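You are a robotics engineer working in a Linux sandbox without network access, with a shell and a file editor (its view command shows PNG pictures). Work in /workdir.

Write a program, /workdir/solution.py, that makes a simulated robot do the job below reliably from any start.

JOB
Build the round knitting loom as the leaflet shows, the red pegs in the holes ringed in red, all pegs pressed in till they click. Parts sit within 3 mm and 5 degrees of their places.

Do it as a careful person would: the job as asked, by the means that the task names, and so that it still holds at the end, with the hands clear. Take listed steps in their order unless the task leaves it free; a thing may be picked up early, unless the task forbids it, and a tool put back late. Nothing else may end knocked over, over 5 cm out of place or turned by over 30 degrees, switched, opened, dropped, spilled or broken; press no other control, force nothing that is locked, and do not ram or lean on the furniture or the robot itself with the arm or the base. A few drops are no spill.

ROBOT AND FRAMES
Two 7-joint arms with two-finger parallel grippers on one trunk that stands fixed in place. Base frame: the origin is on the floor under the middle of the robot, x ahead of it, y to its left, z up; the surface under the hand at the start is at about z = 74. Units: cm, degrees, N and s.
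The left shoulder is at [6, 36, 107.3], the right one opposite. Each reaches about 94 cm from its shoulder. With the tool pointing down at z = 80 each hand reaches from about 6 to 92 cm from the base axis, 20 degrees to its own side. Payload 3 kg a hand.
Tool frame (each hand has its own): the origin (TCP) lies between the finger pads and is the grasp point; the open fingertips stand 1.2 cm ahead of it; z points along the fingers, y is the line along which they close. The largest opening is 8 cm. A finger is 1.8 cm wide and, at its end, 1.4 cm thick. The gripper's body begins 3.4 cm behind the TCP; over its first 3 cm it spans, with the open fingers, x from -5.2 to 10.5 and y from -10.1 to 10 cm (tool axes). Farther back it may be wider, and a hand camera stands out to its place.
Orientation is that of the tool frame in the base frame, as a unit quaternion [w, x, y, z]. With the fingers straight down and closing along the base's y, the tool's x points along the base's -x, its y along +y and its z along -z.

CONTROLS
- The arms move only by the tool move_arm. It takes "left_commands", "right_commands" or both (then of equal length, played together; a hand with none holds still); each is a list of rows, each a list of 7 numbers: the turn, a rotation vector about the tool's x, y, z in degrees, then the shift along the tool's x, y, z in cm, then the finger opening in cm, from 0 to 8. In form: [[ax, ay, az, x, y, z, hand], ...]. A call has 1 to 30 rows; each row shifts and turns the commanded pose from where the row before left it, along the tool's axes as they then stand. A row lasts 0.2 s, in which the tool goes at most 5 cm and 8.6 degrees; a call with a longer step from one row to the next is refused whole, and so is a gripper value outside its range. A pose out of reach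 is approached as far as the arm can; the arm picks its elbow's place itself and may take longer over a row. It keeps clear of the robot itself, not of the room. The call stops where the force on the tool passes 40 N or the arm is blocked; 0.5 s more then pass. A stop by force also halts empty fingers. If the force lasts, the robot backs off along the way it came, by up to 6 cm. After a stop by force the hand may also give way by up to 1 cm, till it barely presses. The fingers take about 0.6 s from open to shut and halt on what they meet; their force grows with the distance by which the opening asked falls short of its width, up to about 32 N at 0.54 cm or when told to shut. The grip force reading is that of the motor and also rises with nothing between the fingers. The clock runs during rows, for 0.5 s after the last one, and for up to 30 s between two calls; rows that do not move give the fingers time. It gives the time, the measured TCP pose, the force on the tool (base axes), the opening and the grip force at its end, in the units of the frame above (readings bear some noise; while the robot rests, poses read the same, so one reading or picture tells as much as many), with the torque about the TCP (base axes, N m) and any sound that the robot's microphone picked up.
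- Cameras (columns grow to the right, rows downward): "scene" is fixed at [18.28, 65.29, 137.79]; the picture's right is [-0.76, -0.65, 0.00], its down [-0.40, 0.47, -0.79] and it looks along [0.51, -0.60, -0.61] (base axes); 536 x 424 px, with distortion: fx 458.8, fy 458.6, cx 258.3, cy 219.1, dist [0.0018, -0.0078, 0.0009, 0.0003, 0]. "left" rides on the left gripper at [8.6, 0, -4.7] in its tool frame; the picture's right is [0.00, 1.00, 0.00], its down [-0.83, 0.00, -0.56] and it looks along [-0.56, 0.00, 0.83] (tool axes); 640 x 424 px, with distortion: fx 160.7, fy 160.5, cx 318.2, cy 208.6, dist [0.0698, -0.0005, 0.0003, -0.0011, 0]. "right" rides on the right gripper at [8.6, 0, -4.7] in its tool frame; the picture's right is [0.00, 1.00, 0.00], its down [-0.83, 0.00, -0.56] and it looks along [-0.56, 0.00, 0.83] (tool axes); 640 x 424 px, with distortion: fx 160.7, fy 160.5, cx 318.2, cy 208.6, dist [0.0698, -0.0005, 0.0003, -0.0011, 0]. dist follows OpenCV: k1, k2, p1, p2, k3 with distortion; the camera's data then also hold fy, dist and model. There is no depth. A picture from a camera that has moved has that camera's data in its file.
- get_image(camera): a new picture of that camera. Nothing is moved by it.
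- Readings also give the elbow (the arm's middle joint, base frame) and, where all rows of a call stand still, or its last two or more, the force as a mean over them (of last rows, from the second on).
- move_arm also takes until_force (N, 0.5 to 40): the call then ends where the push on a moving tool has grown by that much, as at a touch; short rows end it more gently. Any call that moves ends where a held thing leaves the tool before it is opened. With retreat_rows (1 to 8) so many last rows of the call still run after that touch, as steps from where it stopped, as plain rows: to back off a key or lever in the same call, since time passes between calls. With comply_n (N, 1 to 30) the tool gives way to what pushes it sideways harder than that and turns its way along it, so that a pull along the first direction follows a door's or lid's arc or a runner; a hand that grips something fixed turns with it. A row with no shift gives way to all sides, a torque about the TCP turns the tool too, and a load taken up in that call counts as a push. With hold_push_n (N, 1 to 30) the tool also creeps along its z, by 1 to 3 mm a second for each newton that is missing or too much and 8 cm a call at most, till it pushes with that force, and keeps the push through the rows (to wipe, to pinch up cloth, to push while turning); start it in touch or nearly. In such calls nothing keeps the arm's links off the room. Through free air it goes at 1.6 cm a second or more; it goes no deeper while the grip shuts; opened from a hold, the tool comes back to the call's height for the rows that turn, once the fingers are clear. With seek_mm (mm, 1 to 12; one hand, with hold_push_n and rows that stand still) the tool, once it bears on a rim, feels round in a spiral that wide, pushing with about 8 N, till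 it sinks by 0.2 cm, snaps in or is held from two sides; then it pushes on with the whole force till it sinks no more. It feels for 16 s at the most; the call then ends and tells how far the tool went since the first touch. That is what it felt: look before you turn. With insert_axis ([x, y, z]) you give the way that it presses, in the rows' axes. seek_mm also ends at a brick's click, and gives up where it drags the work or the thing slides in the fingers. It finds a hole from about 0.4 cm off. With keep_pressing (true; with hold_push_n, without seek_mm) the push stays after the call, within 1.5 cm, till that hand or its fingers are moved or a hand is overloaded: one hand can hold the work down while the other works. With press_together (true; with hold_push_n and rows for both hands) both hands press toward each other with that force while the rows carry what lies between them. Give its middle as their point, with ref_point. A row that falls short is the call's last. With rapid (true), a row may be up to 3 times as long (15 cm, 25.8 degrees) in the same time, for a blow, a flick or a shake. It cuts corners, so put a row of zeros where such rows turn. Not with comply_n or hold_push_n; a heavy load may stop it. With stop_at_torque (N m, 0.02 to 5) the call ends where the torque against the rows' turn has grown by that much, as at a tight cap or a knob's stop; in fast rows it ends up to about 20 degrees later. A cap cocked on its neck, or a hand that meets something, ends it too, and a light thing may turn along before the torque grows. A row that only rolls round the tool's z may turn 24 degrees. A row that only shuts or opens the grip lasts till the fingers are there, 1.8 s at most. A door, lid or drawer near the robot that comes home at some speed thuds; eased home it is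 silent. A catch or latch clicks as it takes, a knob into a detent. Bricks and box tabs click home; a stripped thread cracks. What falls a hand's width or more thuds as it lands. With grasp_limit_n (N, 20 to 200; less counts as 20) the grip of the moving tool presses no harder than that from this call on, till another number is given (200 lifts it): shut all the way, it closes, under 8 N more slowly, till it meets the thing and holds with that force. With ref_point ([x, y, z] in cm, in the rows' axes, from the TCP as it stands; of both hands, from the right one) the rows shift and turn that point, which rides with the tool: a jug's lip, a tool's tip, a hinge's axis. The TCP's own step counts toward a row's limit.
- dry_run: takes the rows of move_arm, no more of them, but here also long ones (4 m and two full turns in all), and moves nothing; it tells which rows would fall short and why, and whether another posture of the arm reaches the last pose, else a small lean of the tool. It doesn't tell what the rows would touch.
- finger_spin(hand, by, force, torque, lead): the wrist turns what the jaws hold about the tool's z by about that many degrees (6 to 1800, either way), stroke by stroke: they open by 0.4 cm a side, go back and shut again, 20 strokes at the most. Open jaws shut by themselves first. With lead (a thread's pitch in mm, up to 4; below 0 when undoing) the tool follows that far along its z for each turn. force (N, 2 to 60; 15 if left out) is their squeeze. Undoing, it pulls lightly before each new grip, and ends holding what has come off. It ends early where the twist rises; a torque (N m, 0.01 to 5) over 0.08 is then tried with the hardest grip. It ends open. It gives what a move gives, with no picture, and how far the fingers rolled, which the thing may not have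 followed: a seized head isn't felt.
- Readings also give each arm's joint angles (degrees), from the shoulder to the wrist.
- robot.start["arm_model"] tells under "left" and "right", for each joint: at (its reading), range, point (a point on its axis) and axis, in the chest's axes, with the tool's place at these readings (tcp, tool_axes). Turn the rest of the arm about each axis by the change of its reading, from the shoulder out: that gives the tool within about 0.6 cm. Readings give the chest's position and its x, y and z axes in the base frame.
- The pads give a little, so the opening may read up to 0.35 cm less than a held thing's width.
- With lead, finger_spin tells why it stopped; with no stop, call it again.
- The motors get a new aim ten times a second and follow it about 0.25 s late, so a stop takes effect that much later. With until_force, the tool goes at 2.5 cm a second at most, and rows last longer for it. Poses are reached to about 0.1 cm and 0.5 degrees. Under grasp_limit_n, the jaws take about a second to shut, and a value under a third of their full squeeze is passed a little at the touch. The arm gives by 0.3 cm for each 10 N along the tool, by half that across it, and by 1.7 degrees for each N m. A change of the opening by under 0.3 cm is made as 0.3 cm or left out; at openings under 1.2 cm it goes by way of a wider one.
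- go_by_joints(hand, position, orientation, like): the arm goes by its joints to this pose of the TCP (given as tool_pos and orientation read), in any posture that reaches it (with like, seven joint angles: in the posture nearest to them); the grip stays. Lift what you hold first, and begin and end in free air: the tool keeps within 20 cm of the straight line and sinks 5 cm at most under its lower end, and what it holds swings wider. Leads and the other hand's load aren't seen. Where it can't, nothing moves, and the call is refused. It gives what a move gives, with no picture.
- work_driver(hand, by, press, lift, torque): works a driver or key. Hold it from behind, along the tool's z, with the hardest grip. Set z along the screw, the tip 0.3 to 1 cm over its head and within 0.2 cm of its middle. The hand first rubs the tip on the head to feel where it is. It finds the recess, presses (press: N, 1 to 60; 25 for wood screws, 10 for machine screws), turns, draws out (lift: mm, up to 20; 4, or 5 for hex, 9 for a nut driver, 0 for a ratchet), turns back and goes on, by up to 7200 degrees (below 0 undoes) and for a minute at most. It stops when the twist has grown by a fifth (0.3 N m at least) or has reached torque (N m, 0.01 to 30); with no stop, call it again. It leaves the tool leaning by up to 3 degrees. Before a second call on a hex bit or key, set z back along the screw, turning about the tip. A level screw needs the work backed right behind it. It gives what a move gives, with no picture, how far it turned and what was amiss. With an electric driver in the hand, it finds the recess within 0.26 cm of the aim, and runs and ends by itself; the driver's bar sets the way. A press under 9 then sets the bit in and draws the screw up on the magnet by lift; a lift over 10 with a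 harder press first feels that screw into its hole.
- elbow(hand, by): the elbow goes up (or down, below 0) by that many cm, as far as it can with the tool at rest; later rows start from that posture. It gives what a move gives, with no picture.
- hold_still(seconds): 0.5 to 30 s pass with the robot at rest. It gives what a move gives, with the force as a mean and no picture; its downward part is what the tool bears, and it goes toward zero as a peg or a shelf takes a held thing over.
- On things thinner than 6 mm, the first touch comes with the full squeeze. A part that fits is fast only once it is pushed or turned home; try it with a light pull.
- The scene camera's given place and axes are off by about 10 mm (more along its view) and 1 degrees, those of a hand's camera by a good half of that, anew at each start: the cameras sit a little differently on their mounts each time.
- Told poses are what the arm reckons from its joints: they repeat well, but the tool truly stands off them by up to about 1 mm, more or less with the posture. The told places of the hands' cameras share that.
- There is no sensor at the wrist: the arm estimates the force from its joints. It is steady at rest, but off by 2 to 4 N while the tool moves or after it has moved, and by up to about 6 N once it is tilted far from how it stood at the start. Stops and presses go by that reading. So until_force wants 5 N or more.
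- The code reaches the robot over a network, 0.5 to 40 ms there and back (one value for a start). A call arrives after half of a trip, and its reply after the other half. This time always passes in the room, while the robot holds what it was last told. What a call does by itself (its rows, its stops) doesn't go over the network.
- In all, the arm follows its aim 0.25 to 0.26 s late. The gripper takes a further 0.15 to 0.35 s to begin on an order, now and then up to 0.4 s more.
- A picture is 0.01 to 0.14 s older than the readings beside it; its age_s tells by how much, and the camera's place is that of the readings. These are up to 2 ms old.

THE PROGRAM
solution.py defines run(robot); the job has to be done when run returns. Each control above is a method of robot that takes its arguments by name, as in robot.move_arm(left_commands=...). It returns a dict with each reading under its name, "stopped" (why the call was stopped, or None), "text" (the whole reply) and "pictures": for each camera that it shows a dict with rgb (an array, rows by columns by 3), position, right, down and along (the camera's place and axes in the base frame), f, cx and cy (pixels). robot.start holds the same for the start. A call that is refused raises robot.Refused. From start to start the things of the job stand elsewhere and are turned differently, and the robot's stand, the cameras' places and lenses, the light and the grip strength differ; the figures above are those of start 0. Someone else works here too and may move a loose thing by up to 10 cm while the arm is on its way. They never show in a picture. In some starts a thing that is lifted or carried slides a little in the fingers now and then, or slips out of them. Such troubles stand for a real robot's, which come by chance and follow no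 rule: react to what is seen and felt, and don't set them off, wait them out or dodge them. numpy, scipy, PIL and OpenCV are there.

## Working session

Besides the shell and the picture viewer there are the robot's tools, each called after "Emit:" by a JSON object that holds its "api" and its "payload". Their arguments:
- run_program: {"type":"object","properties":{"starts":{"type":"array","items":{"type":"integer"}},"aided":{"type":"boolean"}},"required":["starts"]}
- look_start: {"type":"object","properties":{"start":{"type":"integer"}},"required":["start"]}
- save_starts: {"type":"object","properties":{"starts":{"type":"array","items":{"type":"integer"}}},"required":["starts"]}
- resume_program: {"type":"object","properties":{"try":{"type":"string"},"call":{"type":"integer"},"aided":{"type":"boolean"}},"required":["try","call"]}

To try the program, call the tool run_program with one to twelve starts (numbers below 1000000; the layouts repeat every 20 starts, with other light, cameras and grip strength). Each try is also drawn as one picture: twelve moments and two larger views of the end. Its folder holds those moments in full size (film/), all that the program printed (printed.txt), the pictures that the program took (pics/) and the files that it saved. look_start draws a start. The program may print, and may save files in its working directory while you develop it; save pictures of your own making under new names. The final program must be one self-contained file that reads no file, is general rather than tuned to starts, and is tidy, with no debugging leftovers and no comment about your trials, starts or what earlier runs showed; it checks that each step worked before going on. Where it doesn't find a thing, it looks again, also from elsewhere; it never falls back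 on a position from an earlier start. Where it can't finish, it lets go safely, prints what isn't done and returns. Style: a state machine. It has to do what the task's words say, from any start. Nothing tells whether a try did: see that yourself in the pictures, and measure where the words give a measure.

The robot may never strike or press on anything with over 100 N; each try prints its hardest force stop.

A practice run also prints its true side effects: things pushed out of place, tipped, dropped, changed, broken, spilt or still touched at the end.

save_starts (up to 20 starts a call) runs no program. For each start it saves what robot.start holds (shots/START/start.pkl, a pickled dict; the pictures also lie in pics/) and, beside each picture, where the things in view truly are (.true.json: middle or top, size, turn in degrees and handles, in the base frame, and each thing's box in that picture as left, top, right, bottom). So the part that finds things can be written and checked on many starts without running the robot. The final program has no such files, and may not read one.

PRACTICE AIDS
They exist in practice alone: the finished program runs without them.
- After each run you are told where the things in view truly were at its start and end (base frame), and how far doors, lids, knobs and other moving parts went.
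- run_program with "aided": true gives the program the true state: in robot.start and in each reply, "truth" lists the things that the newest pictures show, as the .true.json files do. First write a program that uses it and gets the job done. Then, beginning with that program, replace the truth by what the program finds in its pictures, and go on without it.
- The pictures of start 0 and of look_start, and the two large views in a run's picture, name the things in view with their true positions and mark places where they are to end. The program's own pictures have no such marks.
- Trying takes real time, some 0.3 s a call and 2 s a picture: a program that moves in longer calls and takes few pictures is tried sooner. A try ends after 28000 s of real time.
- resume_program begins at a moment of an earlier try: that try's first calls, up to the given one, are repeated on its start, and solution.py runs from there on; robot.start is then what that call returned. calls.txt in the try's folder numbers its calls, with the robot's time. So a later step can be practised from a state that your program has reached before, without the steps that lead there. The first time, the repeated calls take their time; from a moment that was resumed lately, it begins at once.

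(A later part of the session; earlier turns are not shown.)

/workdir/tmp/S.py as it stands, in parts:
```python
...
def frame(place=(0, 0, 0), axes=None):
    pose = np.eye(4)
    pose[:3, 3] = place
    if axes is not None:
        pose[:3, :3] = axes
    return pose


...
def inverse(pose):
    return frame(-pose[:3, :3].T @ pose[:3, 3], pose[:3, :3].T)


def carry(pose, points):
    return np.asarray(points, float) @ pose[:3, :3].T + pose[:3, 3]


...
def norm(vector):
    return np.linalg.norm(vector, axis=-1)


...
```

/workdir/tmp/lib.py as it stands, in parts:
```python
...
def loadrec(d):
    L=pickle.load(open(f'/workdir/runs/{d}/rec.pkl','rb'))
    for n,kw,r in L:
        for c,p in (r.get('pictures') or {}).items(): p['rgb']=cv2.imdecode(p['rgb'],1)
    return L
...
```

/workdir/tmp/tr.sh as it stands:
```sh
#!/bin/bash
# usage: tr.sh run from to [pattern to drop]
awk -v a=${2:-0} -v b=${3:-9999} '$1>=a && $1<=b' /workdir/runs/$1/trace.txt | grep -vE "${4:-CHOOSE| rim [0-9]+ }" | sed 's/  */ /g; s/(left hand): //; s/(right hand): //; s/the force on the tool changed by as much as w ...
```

Emit:
{"api": "run_program", "payload": {"starts": [62,65,66,68,70,71,72,73,74,75,76,77], "aided": true}}

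```text
start 62: the program ran to its end; ended at 518 s after 316 calls; force stops 0; side effects: none; picture: runs/012_start62/film.png
truly, at the start (base frame, cm): loom base ring middle [61.5, -2.0, 75.4], turned -5.0 degrees; quarter rim middle [55.0, 26.5, 76.0], turned -90.0 degrees; quarter rim middle [62.0, 26.5, 76.0], turned -90.0 degrees; quarter rim middle [69.0, 26.5, 76.0], turned -90.0 degrees; quarter rim middle [81.0, 32.9, 75.9], turned -10.0 degrees; loom peg middle [58.8, -21.9, 77.9], turned -89.0 degrees; loom peg middle [63.6, -21.7, 77.9], turned -89.0 degrees; loom peg middle [68.4, -21.6, 77.9], turned -89.0 degrees; loom peg middle [73.2, -21.5, 77.9], turned -89.0 degrees; loom peg middle [73.3, -26.3, 77.9], turned -89.0 degrees; loom peg middle [58.9, -26.7, 77.9], turned -89.0 degrees; loom peg middle [63.7, -26.5, 77.9], turned -89.0 degrees; loom peg middle [68.5, -26.4, 77.9], turned -89.0 degrees; loom peg middle [68.6, -31.2, 77.9], turned -89.0 degrees; loom peg middle [73.4, -31.1, 77.9], turned -89.0 degrees; loom peg middle [59.0, -31.5, 77.9], turned -89.0 degrees
truly, at the end (base frame, cm): loom base ring middle [57.2, 1.7, 75.4], turned -2.0 degrees; quarter rim middle [57.4, 9.3, 76.5], turned -2.0 degrees; quarter rim middle [64.8, 1.5, 76.5], turned -92.0 degrees; quarter rim middle [57.0, -5.8, 76.5], turned 178.0 degrees; quarter rim middle [49.7, 2.0, 76.5], turned 88.0 degrees; loom peg middle [64.2, -3.2, 78.2], turned -80.0 degrees; loom peg middle [52.7, 9.0, 78.2], turned -39.0 degrees; loom peg middle [61.8, -5.4, 78.2], turned -88.0 degrees; loom peg middle [52.3, -5.2, 78.1], turned -60.0 degrees; loom peg middle [64.4, 6.3, 78.2], turned -48.0 degrees; loom peg middle [55.8, 10.1, 78.2],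 turned -29.0 degrees; loom peg middle [58.6, -6.6, 78.2], turned -49.0 degrees; loom peg middle [65.6, 3.2, 78.2], turned -59.0 degrees; loom peg middle [59.1, 10.0, 78.2], turned -29.0 degrees; loom peg middle [62.2, 8.7, 78.2], turned -49.0 degrees; loom peg middle [48.9, 3.7, 78.2], turned -18.0 degrees
 316 Done: the loom is built.

start 65: the program ran to its end; ended at 124 s after 66 calls; force stops 0; side effects: none; picture: runs/012_start65/film.png
truly, at the start (base frame, cm): loom base ring middle [61.0, 10.6, 75.4], turned -49.0 degrees; quarter rim middle [52.5, 47.2, 76.0], turned -114.0 degrees; quarter rim middle [62.0, 38.9, 76.0], turned -91.0 degrees; quarter rim middle [69.0, 38.8, 76.0], turned -91.0 degrees; quarter rim middle [82.1, 42.4, 75.7], turned -13.0 degrees; loom peg middle [59.1, -10.6, 77.9], turned -92.0 degrees; loom peg middle [63.9, -10.8, 77.9], turned -92.0 degrees; loom peg middle [68.7, -11.0, 77.9], turned -92.0 degrees; loom peg middle [73.5, -11.2, 77.9], turned -92.0 degrees; loom peg middle [73.3, -16.0, 77.9], turned -92.0 degrees; loom peg middle [58.9, -15.4, 77.9], turned -92.0 degrees; loom peg middle [63.7, -15.6, 77.9], turned -92.0 degrees; loom peg middle [68.5, -15.8, 77.9], turned -92.0 degrees; loom peg middle [68.3, -20.6, 77.9], turned -92.0 degrees; loom peg middle [73.1, -20.8, 77.9], turned -92.0 degrees; loom peg middle [58.7, -20.2, 77.9], turned -92.0 degrees
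truly, at the end (base frame, cm): loom base ring middle [61.0, 10.6, 75.4], turned -49.0 degrees; quarter rim middle [52.5, 47.2, 76.0], turned -114.0 degrees; quarter rim middle [62.0, 38.9, 76.0], turned -91.0 degrees; quarter rim middle [69.0, 38.8, 76.0], turned -91.0 degrees; quarter rim middle [82.1, 42.4, 75.7], turned -13.0 degrees; loom peg middle [59.1, -10.6, 77.9], turned -92.0 degrees; loom peg middle [63.9, -10.8, 77.9], turned -92.0 degrees; loom peg middle [68.7, -11.0, 77.9], turned -92.0 degrees; loom peg middle [73.5, -11.2, 77.9], turned -92.0 degrees; loom peg middle [73.3, -16.0, 77.9], turned -92.0 degrees; loom peg middle [58.9, -15.4, 77.9], turned -92.0 degrees; loom peg middle [63.7, -15.6, 77.9], turned -92.0 degrees; loom peg middle [68.5, -15.8, 77.9], turned -92.0 degrees; loom peg middle [68.3, -20.6, 77.9], turned -92.0 degrees; loom peg middle [73.1, -20.8, 77.9], turned -92.0 degrees; loom peg middle [58.7, -20.2, 77.9], turned -92.0 degrees
  66 Not done: 4 rims are not seated, 16 pegs are not seated

start 66: the program ran to its end; ended at 652 s after 384 calls; force stops 0; side effects: loom peg is still touched; picture: runs/012_start66/film.png
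truly, at the start (base frame, cm): loom base ring middle [62.2, -6.0, 75.4], turned -117.0 degrees; quarter rim middle [59.4, 22.8, 76.0], turned -80.0 degrees; quarter rim middle [66.3, 24.0, 76.0], turned -80.0 degrees; quarter rim middle [73.2, 25.3, 76.0], turned -80.0 degrees; quarter rim middle [80.1, 26.5, 76.0], turned -80.0 degrees; loom peg middle [65.5, -26.8, 77.9], turned -88.0 degrees; loom peg middle [70.3, -26.7, 77.9], turned -88.0 degrees; loom peg middle [75.1, -26.5, 77.9], turned -88.0 degrees; loom peg middle [79.9, -26.4, 77.9], turned -88.0 degrees; loom peg middle [80.0, -31.2, 77.9], turned -88.0 degrees; loom peg middle [65.7, -31.6, 77.9], turned -88.0 degrees; loom peg middle [70.5, -31.5, 77.9], turned -88.0 degrees; loom peg middle [75.2, -31.3, 77.9], turned -88.0 degrees; loom peg middle [75.4, -36.1, 77.9], turned -88.0 degrees; loom peg middle [80.2, -36.0, 77.9], turned -88.0 degrees; loom peg middle [65.8, -36.4, 77.9], turned -88.0 degrees
truly, at the end (base frame, cm): loom base ring middle [62.6, 3.5, 75.9], turned -56.0 degrees; quarter rim middle [68.8, 7.7, 77.1], turned -56.0 degrees; quarter rim middle [66.8, -2.8, 76.6], turned -146.0 degrees; quarter rim middle [58.4, 9.7, 77.3], turned 34.0 degrees; quarter rim middle [56.4, -0.8, 76.8], turned 124.0 degrees; loom peg middle [62.5, 11.9, 79.0], turned -8.0 degrees; loom peg middle [59.4, -4.5, 78.3], turned -18.0 degrees; loom peg middle [68.7, -2.6, 78.3], turned -47.0 degrees; loom peg middle [68.6, 9.5, 78.9], turned -7.0 degrees; loom peg middle [71.1, 3.5, 78.6], turned -7.0 degrees; loom peg middle [59.3, 11.2, 79.0], turned 14.0 degrees; loom peg middle [54.8, 0.1, 78.5], turned 22.0 degrees; loom peg middle [65.9, -4.4, 78.2], turned -7.0 degrees; loom peg middle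 [62.7, -5.1, 78.2], turned 3.0 degrees; loom peg middle [70.4, 6.7, 78.7], turned -9.0 degrees; loom peg middle [56.5, 9.3, 78.9], turned 23.0 degrees
 384 Not done: 1 pegs are not seated

start 68: the program ran to its end; ended at 531 s after 322 calls; force stops 0; side effects: none; picture: runs/012_start68/film.png
truly, at the start (base frame, cm): loom base ring middle [59.2, 0.5, 75.4], turned -75.0 degrees; quarter rim middle [52.1, 32.6, 76.0], turned -79.0 degrees; quarter rim middle [59.0, 33.9, 76.0], turned -79.0 degrees; quarter rim middle [65.9, 35.2, 76.0], turned -79.0 degrees; quarter rim middle [81.9, 37.9, 75.5], turned 16.0 degrees; loom peg middle [59.9, -18.5, 77.9], turned -90.0 degrees; loom peg middle [64.7, -18.5, 77.9], turned -90.0 degrees; loom peg middle [69.5, -18.5, 77.9], turned -90.0 degrees; loom peg middle [74.3, -18.5, 77.9], turned -90.0 degrees; loom peg middle [74.3, -23.3, 77.9], turned -90.0 degrees; loom peg middle [59.9, -23.3, 77.9], turned -90.0 degrees; loom peg middle [64.7, -23.3, 77.9], turned -90.0 degrees; loom peg middle [69.5, -23.3, 77.9], turned -90.0 degrees; loom peg middle [69.5, -28.1, 77.9], turned -90.0 degrees; loom peg middle [74.3, -28.1, 77.9], turned -90.0 degrees; loom peg middle [59.9, -28.1, 77.9], turned -90.0 degrees
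truly, at the end (base frame, cm): loom base ring middle [58.2, 2.6, 75.4], turned -76.0 degrees; quarter rim middle [65.5, 4.5, 76.5], turned -76.0 degrees; quarter rim middle [60.1, -4.7, 76.5], turned -166.0 degrees; quarter rim middle [56.3, 10.0, 76.5], turned 14.0 degrees; quarter rim middle [50.9, 0.8, 76.5], turned 104.0 degrees; loom peg middle [61.0, 10.7, 78.2], turned -71.0 degrees; loom peg middle [52.5, -3.7, 78.1], turned -39.0 degrees; loom peg middle [64.5, -3.0, 78.2], turned -79.0 degrees; loom peg middle [66.2, -0.2, 78.2], turned -71.0 degrees; loom peg middle [51.9, 8.3, 78.1], turned -59.0 degrees; loom peg middle [50.5, -1.0, 78.2], turned -60.0 degrees; loom peg middle [61.9, -5.0, 78.2], turned -62.0 degrees; loom peg middle [55.4, -5.4, 78.1], turned -71.0 degrees; loom peg middle [65.9, 6.3, 78.2], turned -60.0 degrees; loom peg middle [54.5, 10.3, 78.2], turned -53.0 degrees; loom peg middle [49.7, 2.2, 78.2], turned -20.0 degrees
 322 Done: the loom is built.

start 70: the program ran to its end; ended at 522 s after 314 calls; force stops 0; side effects: none; picture: runs/012_start70/film.png
truly, at the start (base frame, cm): loom base ring middle [57.3, 5.3, 75.4], turned 137.0 degrees; quarter rim middle [53.4, 41.7, 76.0], turned -89.0 degrees; quarter rim middle [61.3, 33.3, 76.0], turned -92.0 degrees; quarter rim middle [68.3, 33.1, 76.0], turned -92.0 degrees; quarter rim middle [84.1, 35.3, 75.5], turned -38.0 degrees; loom peg middle [58.9, -18.3, 77.9], turned -79.0 degrees; loom peg middle [63.6, -17.3, 77.9], turned -79.0 degrees; loom peg middle [68.3, -16.4, 77.9], turned -79.0 degrees; loom peg middle [73.0, -15.4, 77.9], turned -79.0 degrees; loom peg middle [73.9, -20.1, 77.9], turned -79.0 degrees; loom peg middle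 [59.8, -23.0, 77.9], turned -79.0 degrees; loom peg middle [64.5, -22.0, 77.9], turned -79.0 degrees; loom peg middle [69.2, -21.1, 77.9], turned -79.0 degrees; loom peg middle [70.2, -25.8, 77.9], turned -79.0 degrees; loom peg middle [74.9, -24.8, 77.9], turned -79.0 degrees; loom peg middle [60.7, -27.7, 77.9], turned -79.0 degrees
truly, at the end (base frame, cm): loom base ring middle [57.3, 5.2, 75.4], turned 137.0 degrees; quarter rim middle [62.9, 0.1, 76.5], turned -133.0 degrees; quarter rim middle [62.4, 10.8, 76.5], turned -43.0 degrees; quarter rim middle [51.7, 10.4, 76.5], turned 47.0 degrees; quarter rim middle [52.2, -0.3, 76.5], turned 137.0 degrees; loom peg middle [55.3, 13.5, 78.2], turned -49.0 degrees; loom peg middle [56.0, -3.2, 78.1], turned 1.0 degrees; loom peg middle [65.7, 3.9, 78.1], turned -139.0 degrees; loom peg middle [58.6, 13.7, 78.2], turned -49.0 degrees; loom peg middle [65.6, 7.2, 78.1], turned -59.0 degrees; loom peg middle [50.0, 9.7, 78.2], turned -29.0 degrees; loom peg middle [52.9, -2.0, 78.2], turned -39.0 degrees; loom peg middle [62.3, -1.6, 78.2], turned -69.0 degrees; loom peg middle [59.3, -3.0, 78.2], turned -58.0 degrees; loom peg middle [64.2, 10.2, 78.1], turned -19.0 degrees; loom peg middle [52.3, 12.1, 78.2], turned 32.0 degrees
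 314 Done: the loom is built.

start 71: the program ran to its end; ended at 541 s after 324 calls; force stops 0; side effects: none; picture: runs/012_start71/film.png
truly, at the start (base frame, cm): loom base ring middle [66.3, 5.1, 75.4], turned 28.0 degrees; quarter rim middle [56.9, 35.0, 76.0], turned -95.0 degrees; quarter rim middle [63.9, 34.4, 76.0], turned -95.0 degrees; quarter rim middle [70.9, 33.9, 76.0], turned -95.0 degrees; quarter rim middle [83.1, 41.2, 75.9], turned -56.0 degrees; loom peg middle [63.8, -16.1, 77.9], turned -86.0 degrees; loom peg middle [68.6, -15.8, 77.9], turned -86.0 degrees; loom peg middle [73.3, -15.5, 77.9], turned -86.0 degrees; loom peg middle [78.1, -15.2, 77.9], turned -86.0 degrees; loom peg middle [78.5, -19.9, 77.9], turned -86.0 degrees; loom peg middle [64.1, -20.9, 77.9], turned -86.0 degrees; loom peg middle [68.9, -20.6, 77.9], turned -86.0 degrees; loom peg middle [73.7, -20.3, 77.9], turned -86.0 degrees; loom peg middle [74.0, -25.1, 77.9], turned -86.0 degrees; loom peg middle [78.8, -24.7, 77.9], turned -86.0 degrees; loom peg middle [64.4, -25.7, 77.9], turned -86.0 degrees
truly, at the end (base frame, cm): loom base ring middle [63.5, 3.7, 75.4], turned 28.0 degrees; quarter rim middle [70.2, 7.3, 76.5], turned -62.0 degrees; quarter rim middle [67.1, -2.9, 76.5], turned -152.0 degrees; quarter rim middle [60.0, 10.4, 76.5], turned 28.0 degrees; quarter rim middle [56.9, 0.2, 76.5], turned 118.0 degrees; loom peg middle [72.0, 2.9, 78.1], turned -77.0 degrees; loom peg middle [56.0, 7.7, 78.2], turned 14.0 degrees; loom peg middle [59.5, -3.8, 78.2], turned -56.0 degrees; loom peg middle [71.1, -0.3, 78.2], turned -77.0 degrees; loom peg middle [62.7, -4.7, 78.2], turned -66.0 degrees; loom peg middle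 [67.5, 11.2, 78.2], turned -76.0 degrees; loom peg middle [58.1, 10.3, 78.2], turned -66.0 degrees; loom peg middle [57.0, -1.7, 78.1], turned -37.0 degrees; loom peg middle [55.1, 4.5, 78.2], turned -57.0 degrees; loom peg middle [68.9, -2.8, 78.2], turned -56.0 degrees; loom peg middle [70.1, 9.1, 78.2], turned -56.0 degrees
 324 Done: the loom is built.

start 72: the program ran to its end; ended at 159 s after 97 calls; force stops 0; side effects: loom rim is still touched; picture: runs/012_start72/film.png
truly, at the start (base frame, cm): loom base ring middle [60.3, 2.4, 75.4], turned 1.0 degrees; quarter rim middle [54.5, 35.7, 76.0], turned -96.0 degrees; quarter rim middle [62.1, 41.3, 76.0], turned 85.0 degrees; quarter rim middle [68.4, 34.3, 76.0], turned -96.0 degrees; quarter rim middle [82.3, 40.0, 75.7], turned 174.0 degrees; loom peg middle [60.0, -17.0, 77.9], turned -87.0 degrees; loom peg middle [64.8, -16.8, 77.9], turned -87.0 degrees; loom peg middle [69.6, -16.5, 77.9], turned -87.0 degrees; loom peg middle [74.3, -16.3, 77.9], turned -87.0 degrees; loom peg middle [74.6, -21.1, 77.9], turned -87.0 degrees; loom peg middle [60.2, -21.8, 77.9], turned -87.0 degrees; loom peg middle [65.0, -21.6, 77.9], turned -87.0 degrees; loom peg middle [69.8, -21.3, 77.9], turned -87.0 degrees; loom peg middle [70.0, -26.1, 77.9], turned -87.0 degrees; loom peg middle [74.8, -25.9, 77.9], turned -87.0 degrees; loom peg middle [60.5, -26.6, 77.9], turned -87.0 degrees
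truly, at the end (base frame, cm): loom base ring middle [60.6, 4.1, 75.4], turned -1.0 degrees; quarter rim middle [68.2, 4.0, 76.5], turned -91.0 degrees; quarter rim middle [60.7, 11.7, 76.5], turned -1.0 degrees; quarter rim middle [37.8, 52.0, 101.2], turned -160.0 degrees; quarter rim middle [82.3, 40.0, 75.7], turned 174.0 degrees; loom peg middle [60.0, -17.0, 77.9], turned -87.0 degrees; loom peg middle [64.8, -16.8, 77.9], turned -87.0 degrees; loom peg middle [69.6, -16.5, 77.9], turned -87.0 degrees; loom peg middle [74.3, -16.3, 77.9], turned -87.0 degrees; loom peg middle [74.6, -21.1, 77.9], turned -87.0 degrees; loom peg middle [60.2, -21.8, 77.9], turned -87.0 degrees; loom peg middle [65.0, -21.6, 77.9], turned -87.0 degrees; loom peg middle [69.8, -21.3, 77.9], turned -87.0 degrees; loom peg middle [70.0, -26.1, 77.9], turned -87.0 degrees; loom peg middle [74.8, -25.9, 77.9], turned -87.0 degrees; loom peg middle [60.5, -26.6, 77.9], turned -87.0 degrees
  97 Not done: 2 rims are not seated, 16 pegs are not seated

start 73: the program ran to its end; ended at 517 s after 311 calls; force stops 0; side effects: none; picture: runs/012_start73/film.png
truly, at the start (base frame, cm): loom base ring middle [64.4, 3.5, 75.4], turned -27.0 degrees; quarter rim middle [52.1, 35.9, 76.0], turned -91.0 degrees; quarter rim middle [59.1, 35.8, 76.0], turned -91.0 degrees; quarter rim middle [66.1, 35.7, 76.0], turned -91.0 degrees; quarter rim middle [73.1, 35.6, 76.0], turned -91.0 degrees; loom peg middle [59.5, -17.4, 77.9], turned -87.0 degrees; loom peg middle [64.3, -17.1, 77.9], turned -87.0 degrees; loom peg middle [69.1, -16.8, 77.9], turned -87.0 degrees; loom peg middle [73.9, -16.6, 77.9], turned -87.0 degrees; loom peg middle [74.2, -21.3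, 77.9], turned -87.0 degrees; loom peg middle [59.8, -22.2, 77.9], turned -87.0 degrees; loom peg middle [64.6, -21.9, 77.9], turned -87.0 degrees; loom peg middle [69.4, -21.6, 77.9], turned -87.0 degrees; loom peg middle [69.7, -26.4, 77.9], turned -87.0 degrees; loom peg middle [74.4, -26.1, 77.9], turned -87.0 degrees; loom peg middle [60.1, -27.0, 77.9], turned -87.0 degrees
truly, at the end (base frame, cm): loom base ring middle [64.2, 3.6, 75.4], turned -27.0 degrees; quarter rim middle [71.0, 0.2, 76.5], turned -117.0 degrees; quarter rim middle [67.7, 10.3, 76.5], turned -27.0 degrees; quarter rim middle [60.8, -3.1, 76.5], turned 153.0 degrees; quarter rim middle [57.5, 7.1, 76.5], turned 63.0 degrees; loom peg middle [60.1, 11.0, 78.2], turned -67.0 degrees; loom peg middle [65.2, -4.9, 78.2], turned -116.0 degrees; loom peg middle [72.7, 4.6, 78.2], turned -26.0 degrees; loom peg middle [63.3, 12.1, 78.2], turned -26.0 degrees; loom peg middle [71.7, 7.7, 78.2], turned -67.0 degrees; loom peg middle [55.8, 2.6, 78.2], turned -77.0 degrees; loom peg middle [61.9, -4.6, 78.1], turned -57.0 degrees; loom peg middle [72.4, 1.3, 78.2], turned -46.0 degrees; loom peg middle [68.4, -3.8, 78.1], turned -67.0 degrees; loom peg middle [66.6, 11.8, 78.2], turned -37.0 degrees; loom peg middle [56.1, 5.9, 78.2], turned -37.0 degrees
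 311 Done: the loom is built.

start 74: the program ran to its end; ended at 545 s after 333 calls; force stops 0; side effects: none; picture: runs/012_start74/film.png
truly, at the start (base frame, cm): loom base ring middle [63.1, 5.2, 75.4], turned 8.0 degrees; quarter rim middle [57.8, 28.5, 76.0], turned -83.0 degrees; quarter rim middle [66.7, 32.6, 76.0], turned -94.0 degrees; quarter rim middle [73.7, 32.2, 76.0], turned -94.0 degrees; quarter rim middle [84.3, 37.2, 76.0], turned -85.0 degrees; loom peg middle [65.1, -14.4, 77.9], turned -96.0 degrees; loom peg middle [69.9, -15.0, 77.9], turned -96.0 degrees; loom peg middle [74.6, -15.5, 77.9], turned -96.0 degrees; loom peg middle [79.4, -16.0, 77.9], turned -96.0 degrees; loom peg middle [78.9, -20.8, 77.9], turned -96.0 degrees; loom peg middle [64.6, -19.2, 77.9], turned -96.0 degrees; loom peg middle [69.3, -19.7, 77.9], turned -96.0 degrees; loom peg middle [74.1, -20.3, 77.9], turned -96.0 degrees; loom peg middle [73.6, -25.1, 77.9], turned -96.0 degrees; loom peg middle [78.3, -25.6, 77.9], turned -96.0 degrees; loom peg middle [64.0, -24.0, 77.9], turned -96.0 degrees
truly, at the end (base frame, cm): loom base ring middle [61.7, 6.3, 75.4], turned 9.0 degrees; quarter rim middle [62.8, -1.2, 76.5], turned -171.0 degrees; quarter rim middle [69.1, 7.4, 76.5], turned -81.0 degrees; quarter rim middle [60.5, 13.8, 76.5], turned 8.0 degrees; quarter rim middle [54.2, 5.2, 76.5], turned 99.0 degrees; loom peg middle [65.3, 14.0, 78.2], turned -76.0 degrees; loom peg middle [56.0, 12.6, 78.2], turned -36.0 degrees; loom peg middle [67.4, 0.0, 78.2], turned -86.0 degrees; loom peg middle [58.1, -1.4, 78.2], turned -76.0 degrees; loom peg middle [68.0, 12.0, 78.2], turned -47.0 degrees; loom peg middle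 [58.8, 14.3, 78.1], turned -69.0 degrees; loom peg middle [54.0, 9.9, 78.1], turned -66.0 degrees; loom peg middle [64.6, -1.7, 78.2], turned -56.0 degrees; loom peg middle [69.7, 9.2, 78.2], turned -76.0 degrees; loom peg middle [62.1, 14.8, 78.1], turned -47.0 degrees; loom peg middle [69.4, 2.7, 78.2], turned -65.0 degrees
 333 Done: the loom is built.

start 75: the program ran to its end; ended at 519 s after 317 calls; force stops 0; side effects: none; picture: runs/012_start75/film.png
truly, at the start (base frame, cm): loom base ring middle [67.5, 4.0, 75.4], turned -87.0 degrees; quarter rim middle [57.7, 34.2, 76.0], turned 85.0 degrees; quarter rim middle [66.9, 36.0, 76.0], turned -86.0 degrees; quarter rim middle [73.9, 36.5, 76.0], turned -86.0 degrees; quarter rim middle [80.8, 37.1, 76.0], turned -86.0 degrees; loom peg middle [65.4, -16.7, 77.9], turned -90.0 degrees; loom peg middle [70.2, -16.6, 77.9], turned -90.0 degrees; loom peg middle [75.0, -16.6, 77.9], turned -90.0 degrees; loom peg middle [79.8, -16.6, 77.9], turned -90.0 degrees; loom peg middle [79.9, -21.4, 77.9], turned -90.0 degrees; loom peg middle [65.5, -21.5, 77.9], turned -90.0 degrees; loom peg middle [70.3, -21.4, 77.9], turned -90.0 degrees; loom peg middle [75.1, -21.4, 77.9], turned -90.0 degrees; loom peg middle [75.1, -26.2, 77.9], turned -90.0 degrees; loom peg middle [79.9, -26.2, 77.9], turned -90.0 degrees; loom peg middle [65.5, -26.3, 77.9], turned -90.0 degrees
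truly, at the end (base frame, cm): loom base ring middle [64.3, 2.5, 75.4], turned -86.0 degrees; quarter rim middle [64.9, -5.1, 76.5], turned -175.0 degrees; quarter rim middle [71.9, 3.1, 76.5], turned -86.0 degrees; quarter rim middle [63.7, 10.0, 76.5], turned 4.0 degrees; quarter rim middle [56.8, 1.9, 76.5], turned 94.0 degrees; loom peg middle [68.5, 9.9, 78.2], turned -70.0 degrees; loom peg middle [57.6, -2.8, 78.1], turned -59.0 degrees; loom peg middle [69.6, -4.2, 78.2], turned -79.0 degrees; loom peg middle [71.0, 7.7, 78.2], turned -39.0 degrees; loom peg middle [71.7, -1.7, 78.2], turned -69.0 degrees; loom peg middle [59.1, 9.1, 78.2], turned -30.0 degrees; loom peg middle [56.2, 0.2, 78.1], turned -70.0 degrees; loom peg middle [66.6, -5.7, 78.2], turned -110.0 degrees; loom peg middle [60.2, -4.9, 78.2], turned -68.0 degrees; loom peg middle [72.5, 4.8, 78.2], turned -40.0 degrees; loom peg middle [62.0, 10.6, 78.2], turned -39.0 degrees
 317 Done: the loom is built.

start 76: the program ran to its end; ended at 567 s after 335 calls; force stops 0; side effects: none; picture: runs/012_start76/film.png
truly, at the start (base frame, cm): loom base ring middle [65.6, 18.0, 75.4], turned -64.0 degrees; quarter rim middle [52.8, 46.4, 76.0], turned -77.0 degrees; quarter rim middle [59.7, 48.0, 76.0], turned -77.0 degrees; quarter rim middle [66.5, 49.7, 76.0], turned -77.0 degrees; quarter rim middle [73.3, 51.3, 76.0], turned -77.0 degrees; loom peg middle [60.6, -3.6, 77.9], turned -89.0 degrees; loom peg middle [65.4, -3.5, 77.9], turned -89.0 degrees; loom peg middle [70.2, -3.5, 77.9], turned -89.0 degrees; loom peg middle [75.0, -3.4, 77.9], turned -89.0 degrees; loom peg middle [75.0, -8.2, 77.9], turned -89.0 degrees; loom peg middle [60.6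, -8.4, 77.9], turned -89.0 degrees; loom peg middle [65.4, -8.3, 77.9], turned -89.0 degrees; loom peg middle [70.2, -8.3, 77.9], turned -89.0 degrees; loom peg middle [70.3, -13.1, 77.9], turned -89.0 degrees; loom peg middle [75.1, -13.0, 77.9], turned -89.0 degrees; loom peg middle [60.7, -13.2, 77.9], turned -89.0 degrees
truly, at the end (base frame, cm): loom base ring middle [56.5, 13.0, 75.4], turned -65.0 degrees; quarter rim middle [59.7, 6.1, 76.5], turned -155.0 degrees; quarter rim middle [53.4, 19.8, 76.5], turned 24.0 degrees; quarter rim middle [63.4, 16.1, 76.5], turned -65.0 degrees; quarter rim middle [49.7, 9.8, 76.5], turned 115.0 degrees; loom peg middle [48.2, 14.3, 78.2], turned -70.0 degrees; loom peg middle [58.5, 4.7, 78.1], turned -89.0 degrees; loom peg middle [64.8, 14.9, 78.2], turned -49.0 degrees; loom peg middle [61.0, 20.2, 78.2], turned -39.0 degrees; loom peg middle [64.9, 11.6, 78.2], turned -71.0 degrees; loom peg middle [49.3, 17.4, 78.2], turned -41.0 degrees; loom peg middle [49.7, 8.0, 78.2], turned -54.0 degrees; loom peg middle [61.5, 6.1, 78.2], turned -90.0 degrees; loom peg middle [55.2, 4.6, 78.2], turned -71.0 degrees; loom peg middle [63.4, 18.0, 78.2], turned -50.0 degrees; loom peg middle [51.6, 19.9, 78.2], turned -51.0 degrees
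 335 Done: the loom is built.

start 77: the program ran to its end; ended at 520 s after 317 calls; force stops 0; side effects: none; picture: runs/012_start77/film.png
truly, at the start (base frame, cm): loom base ring middle [67.7, 4.4, 75.4], turned 90.0 degrees; quarter rim middle [58.3, 41.3, 76.0], turned -97.0 degrees; quarter rim middle [67.0, 31.5, 76.0], turned -90.0 degrees; quarter rim middle [76.5, 34.3, 76.0], turned -99.0 degrees; quarter rim middle [85.5, 36.0, 75.8], turned -90.0 degrees; loom peg middle [64.3, -15.4, 77.9], turned -87.0 degrees; loom peg middle [69.1, -15.1, 77.9], turned -87.0 degrees; loom peg middle [73.9, -14.8, 77.9], turned -87.0 degrees; loom peg middle [78.7, -14.5, 77.9], turned -87.0 degrees; loom peg middle [79.0, -19.3, 77.9], turned -87.0 degrees; loom peg middle [64.6, -20.2, 77.9], turned -87.0 degrees; loom peg middle [69.4, -19.9, 77.9], turned -87.0 degrees; loom peg middle [74.2, -19.6, 77.9], turned -87.0 degrees; loom peg middle [74.5, -24.4, 77.9], turned -87.0 degrees; loom peg middle [79.2, -24.1, 77.9], turned -87.0 degrees; loom peg middle [64.9, -25.0, 77.9], turned -87.0 degrees
truly, at the end (base frame, cm): loom base ring middle [62.4, 5.5, 75.4], turned 88.0 degrees; quarter rim middle [70.0, 5.2, 76.5], turned -92.0 degrees; quarter rim middle [62.7, 13.0, 76.5], turned -2.0 degrees; quarter rim middle [62.2, -2.0, 76.5], turned 178.0 degrees; quarter rim middle [54.9, 5.7, 76.5], turned 88.0 degrees; loom peg middle [67.4, 12.4, 78.2], turned -67.0 degrees; loom peg middle [55.2, 1.0, 78.2], turned -76.0 degrees; loom peg middle [66.9, -1.7, 78.2], turned -75.0 degrees; loom peg middle [69.7, 10.0, 78.2], turned -28.0 degrees; loom peg middle [69.3, 0.5, 78.1], turned -66.0 degrees; loom peg middle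 [57.9, 12.7, 78.2], turned -27.0 degrees; loom peg middle [54.0, 4.1, 78.2], turned -26.0 degrees; loom peg middle [63.8, -2.9, 78.2], turned -57.0 degrees; loom peg middle [57.5, -1.4, 78.2], turned -66.0 degrees; loom peg middle [70.8, 6.9, 78.2], turned -46.0 degrees; loom peg middle [61.1, 13.9, 78.2], turned -25.0 degrees
 317 Done: the loom is built.
```

```bash
cd /workdir; tmp/tr.sh 012_start65 0 22 CHOOSE; echo; tmp/tr.sh 012_start72 44 99 | head -60
```

```text
 0 SURVEY
 3 leaflet 0.97
 3 slab 0.83
 3 slab 0.76
 3 holder 1.11
 3 ring 0.91 60.75 10.75
 3 edge 0.47 0.47 0.1
 3 survey 43.75 [(array([82.8, 2.2]), -7), (array([66. , 38.4]), 0), (array([ 66.5, -18.4]), -3)]
 3 CALIBRATE
 5 ring 0.8 61.75 10.75
 5 sight [ 0.92 61.65 10.35 -3.75 75.7 ] 16
 7 ring 0.83 61.75 10.75
 7 sight [ 0.92 61.65 11.05 -5.11 75.7 ] 16
 9 ring 0.82 61.0 10.5
 9 sight [ 0.93 61. 9.8 -3.61 75.7 ] 16
 9 calib [ 0.13 -0.93 -0.27 -0.74 -0.53 0.95] [0.27 0.37 0.85]
 9 grain [-0.2 -0.19 -0.18 -0.17 -0.11 0.13 0.37 0.07]
 9 leaflet 0.96
 9 slab 0.83
 9 slab 0.79
 9 holder 1.15
 9 ring 0.91 60.25 10.5
 9 edge 0.42 0.42 0.1
 9 survey 43.5 [(array([82.8, 1.4]), -7), (array([66. , 38.4]), 0), (array([ 65.4, -18.4]), -4)]
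 9 SLIDE_LOOM
 9 site rims [58.5 10.6 75.7] trouble [0. 0. 2. 0.1] True
 9 CALIBRATE
 12 ring 0.8 60.751812300992626 10.838408752079118
 12 sight [ 0.93 60.84 10.92 130.3 75.2 ] 16
 14 ring 0.7 60.751812300992626 10.338408752079118
 14 sight [ 0.93 60.67 10.69 129.79 75.2 ] 16
 16 ring 0.77 61.251812300992626 11.088408752079118
 16 sight [ 0.93 61.4 10.89 129.79 75.2 ] 16
 16 calib [-0.55 0.14 -0.56 0.1 0.5 -0.24] [0.21 0.31 0.53]
 16 grain [ 0.5 0.09 -0.21 -0.22 -0.2 -0.18 -0.12 0.17]
 16 FIND_RIMS
 19 rim 381 [68.7 33.9] 0.93 6
 19 rim 366 [61.6 34.1] 0.93 6
 19 rim 348 [50.1 43.3] 0.94 6
 21 rim 229 [68.3 34.2] 0.95 6
 21 rim 275 [86.3 40.6] 0.89 6
 21 PICK_RIM
 21 plan rim 0.3

 44 follow 17 / 17 [60.6 4.16 75.68] -1.0
 44 rim seated 6 [0. 0.03 0. ]
 44 PICK_RIM
 44 plan rim 0.2
 46 rim at [61.13 41.28 76.97] [-0.07 0.03 1. ] 174 grip [-0. 0. -0.1] [ 0. -0. 0.] 1
 49 gripped 3.89 [ 0.8 -0.9 0. ] [ 0.15 0.06 -0. ]
 50 SEAT_RIM
 52 follow 7 / 9 [60.56 4.14 75.7 ] -1.0
 54 rim height 0.05 [-5.2 -0.8 7.9] [-0.02 -0.04]
 58 follow 20 / 20 [60.59 4.1 75.68] -1.2
 58 rim seated 6 [-0.01 0.01 -0.04]
 58 PICK_RIM
 58 plan rim 0.2
 60 rim at [69.32 34.12 76.81] [ 0.01 -0. 1. ] -6 grip [-0. 0. -0.1] [ 0. -0. 0.] 3
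 63 gripped 3.89 [ 0.8 -0.4 -1.1] [ 0.09 -0.01 0.05]
 64 SEAT_RIM
 66 follow 3 / 4 [60.71 4.08 75.71] -1.0
 66 FIND_LOOM
 68 find loom 0.38 60.59258595128191 3.958350812417186 21.343723584676173
 68 follow 7 / 11 [60.67 4.09 75.68] 21.4
 68 SEAT_RIM
 70 follow 3 / 4 [60.79 4.04 75.78] 20.7
 70 FIND_LOOM
 72 find loom 0.38 60.53386087610731 3.946676401474187 21.443344095575327
 72 follow 7 / 11 [60.67 4.03 75.7 ] 21.5
 72 SEAT_RIM
 74 follow 3 / 6 [60.79 4.07 75.76] 20.7
 74 FIND_LOOM
 76 find loom 0.38 60.53125467531256 4.028625150288253 21.467155722577843
 76 follow 7 / 11 [60.67 4.08 75.7 ] 21.5
 76 SEAT_RIM
 78 follow 3 / 6 [60.81 4.02 75.82] 20.7
 78 FIND_LOOM
 80 find loom 0.38 60.52676303365297 4.224692402642513 -45.9973856355349
 80 follow 6 / 10 [60.67 4.12 75.73] -45.8
 80 SEAT_RIM
 82 follow 3 / 7 [60.7 4.06 75.7 ] -46.2
 82 FIND_LOOM
 84 find loom 0.38 60.533256183192506 4.255795196775137 -23.34193955985384
 84 follow 7 / 9 [60.67 4.14 75.74] -23.5
 84 SEAT_RIM
 86 follow 3 / 7 [60.72 4.1 75.66] -23.6
 86 FIND_LOOM
 88 find loom 0.38 60.53471242523953 4.278334474454463 -45.974280588053716
 88 follow 6 / 10 [60.68 4.12 75.71] -45.8
 88 SEAT_RIM
 90 follow 3 / 6 [60.71 4.13 75.68] -46.1
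 90 FIND_LOOM
 92 find loom 0.38 60.535741769997415 4.25684588046998 -45.819652334616435
 92 follow 6 / 10 [60.66 4.14 75.74] -45.9
 92 SEAT_RIM
 94 follow 3 / 7 [60.68 4.07 75.68] -46.1
 94 FIND_LOOM
 96 find loom 0.38 60.662701786600365 3.9998525562583516 21.62480145662959
 96 follow 7 / 11 [60.66 4.09 75.7 ] 21.6
 96 GIVE_UP
 96 FINISH
 97 Not done: 2 rims are not seated, 16 pegs are not seated
```

```bash
cd /workdir; grep -nE "FIND_|GIVE|PRESS|missed|tight" runs/012_start66/trace.txt | head -30; cat > tmp/slides.py <<'E'
from lib import *
def slides(run,th=0.2):
    L=loadrec(run); held={}
    for i,(n,kw,r) in enumerate(L):
        if 't' in r: last=r
        T=r.get('truth')
        if not T: continue
        for h in ('left','right'):
            gap=last[h+'_finger_gap']; w,x,y,z=last[h+'_orientation']; P=frame(last[h+'_tool_pos'],Rotation.from_quat([x,y,z,w]).as_matrix())
            name='loom peg' if 1.0<gap<1.7 else 'quarter rim' if 3.5<gap<4.4 else None
            if name is None or last[h+'_grasp_force']<5:
                if h in held and gap<0.9: print(run,i,h,'LOST')
                held.pop(h,None); continue
            c=[(norm(np.array(t['centre'])-P[:3,3]),k) for k,t in enumerate(T) if t['name']==name]
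            if not c or min(c)[0]>(2.8 if 'peg' in name else 6.5): continue
            t=T[min(c)[1]]; p=carry(inverse(P),t['centre'])
            if h in held and norm(p-held[h][0])>th and n!='get_image' and not r.get('stopped'): print(run,i,name,p-held[h][0],'tilt',held[h][1],t['tilt'],'z',round(P[2,3],1))
            held[h]=(p,t['tilt'])
for run in sys.argv[1:]:
    slides(run); 
E
cd tmp; python slides.py $(cd ../runs; ls -d 01[12]_*)
```

```text
40:  16 FIND_RIMS
104:  76 FIND_PEGS
298: 305 FIND_LOOM
307: 313 FIND_LOOM
316: 321 FIND_LOOM
325: 329 FIND_LOOM
329: 331    tight route -1.65
330: 332    travel missed [66.  11.3 87. ] [65.6  8.6 88.1]
331: 332    tight route -1.65
332: 333    travel missed [66.  11.3 87. ] [65.6  8.7 88.1]
333: 333    tight route -1.65
334: 334    travel missed [66.  11.3 87. ] [65.6  8.7 88. ]
337: 335 FIND_LOOM
341: 337    tight route -7.67
342: 338    travel missed [65.9 11.4 86.8] [65.1  6.1 92.1]
343: 338    tight route -7.67
344: 339    travel missed [65.9 11.4 86.8] [65.1  6.2 92. ]
345: 339    tight route -7.67
346: 340    travel missed [65.9 11.4 86.8] [65.   6.2 91.9]
352: 346    tight route -11.28
353: 347    travel missed [65.6 11.1 86.8] [64.4  6.2 90.9]
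354: 347    tight route -11.28
355: 348    travel missed [65.6 11.1 86.8] [64.4  6.2 90.9]
356: 348    tight route -11.28
357: 349    travel missed [65.6 11.1 86.8] [64.4  6.2 90.9]
363: 355    tight route -6.54
364: 356    travel missed [65.7 11.4 86.8] [64.2  6.4 91.4]
365: 356    tight route -6.54
366: 357    travel missed [65.7 11.4 86.8] [64.1  6.4 91.2]
367: 357    tight route -6.54
011_start47 36 quarter rim [-0.3  -0.02  0.35] tilt 0 1 z 79.9
011_start47 260 loom peg [ 0.04 -0.06  0.61] tilt 0 0 z 82.2
011_start49 65 quarter rim [-0.17  0.13  0.  ] tilt 0 0 z 82.7
011_start49 104 loom peg [-0.02  0.    0.35] tilt 0 0 z 82.2
011_start49 309 loom peg [-0.01 -0.05  0.47] tilt 1 1 z 82.2
011_start58 77 quarter rim [-0.12  0.1  -0.25] tilt 4 7 z 78.4
011_start58 183 loom peg [ 0.1   0.   -0.35] tilt 3 3 z 79.1
011_start58 310 loom peg [ 0.18  0.05 -0.27] tilt 3 3 z 79.1
012_start66 69 quarter rim [-0.08  0.06  0.41] tilt 0 1 z 82.7
012_start66 267 loom peg [ 0.01 -0.01  0.5 ] tilt 0 0 z 82.2
012_start77 78 quarter rim [-0.06  0.08  0.18] tilt 17 17 z 80.3
012_start77 83 quarter rim [ 0.24  0.11 -0.18] tilt 1 6 z 78.2
```

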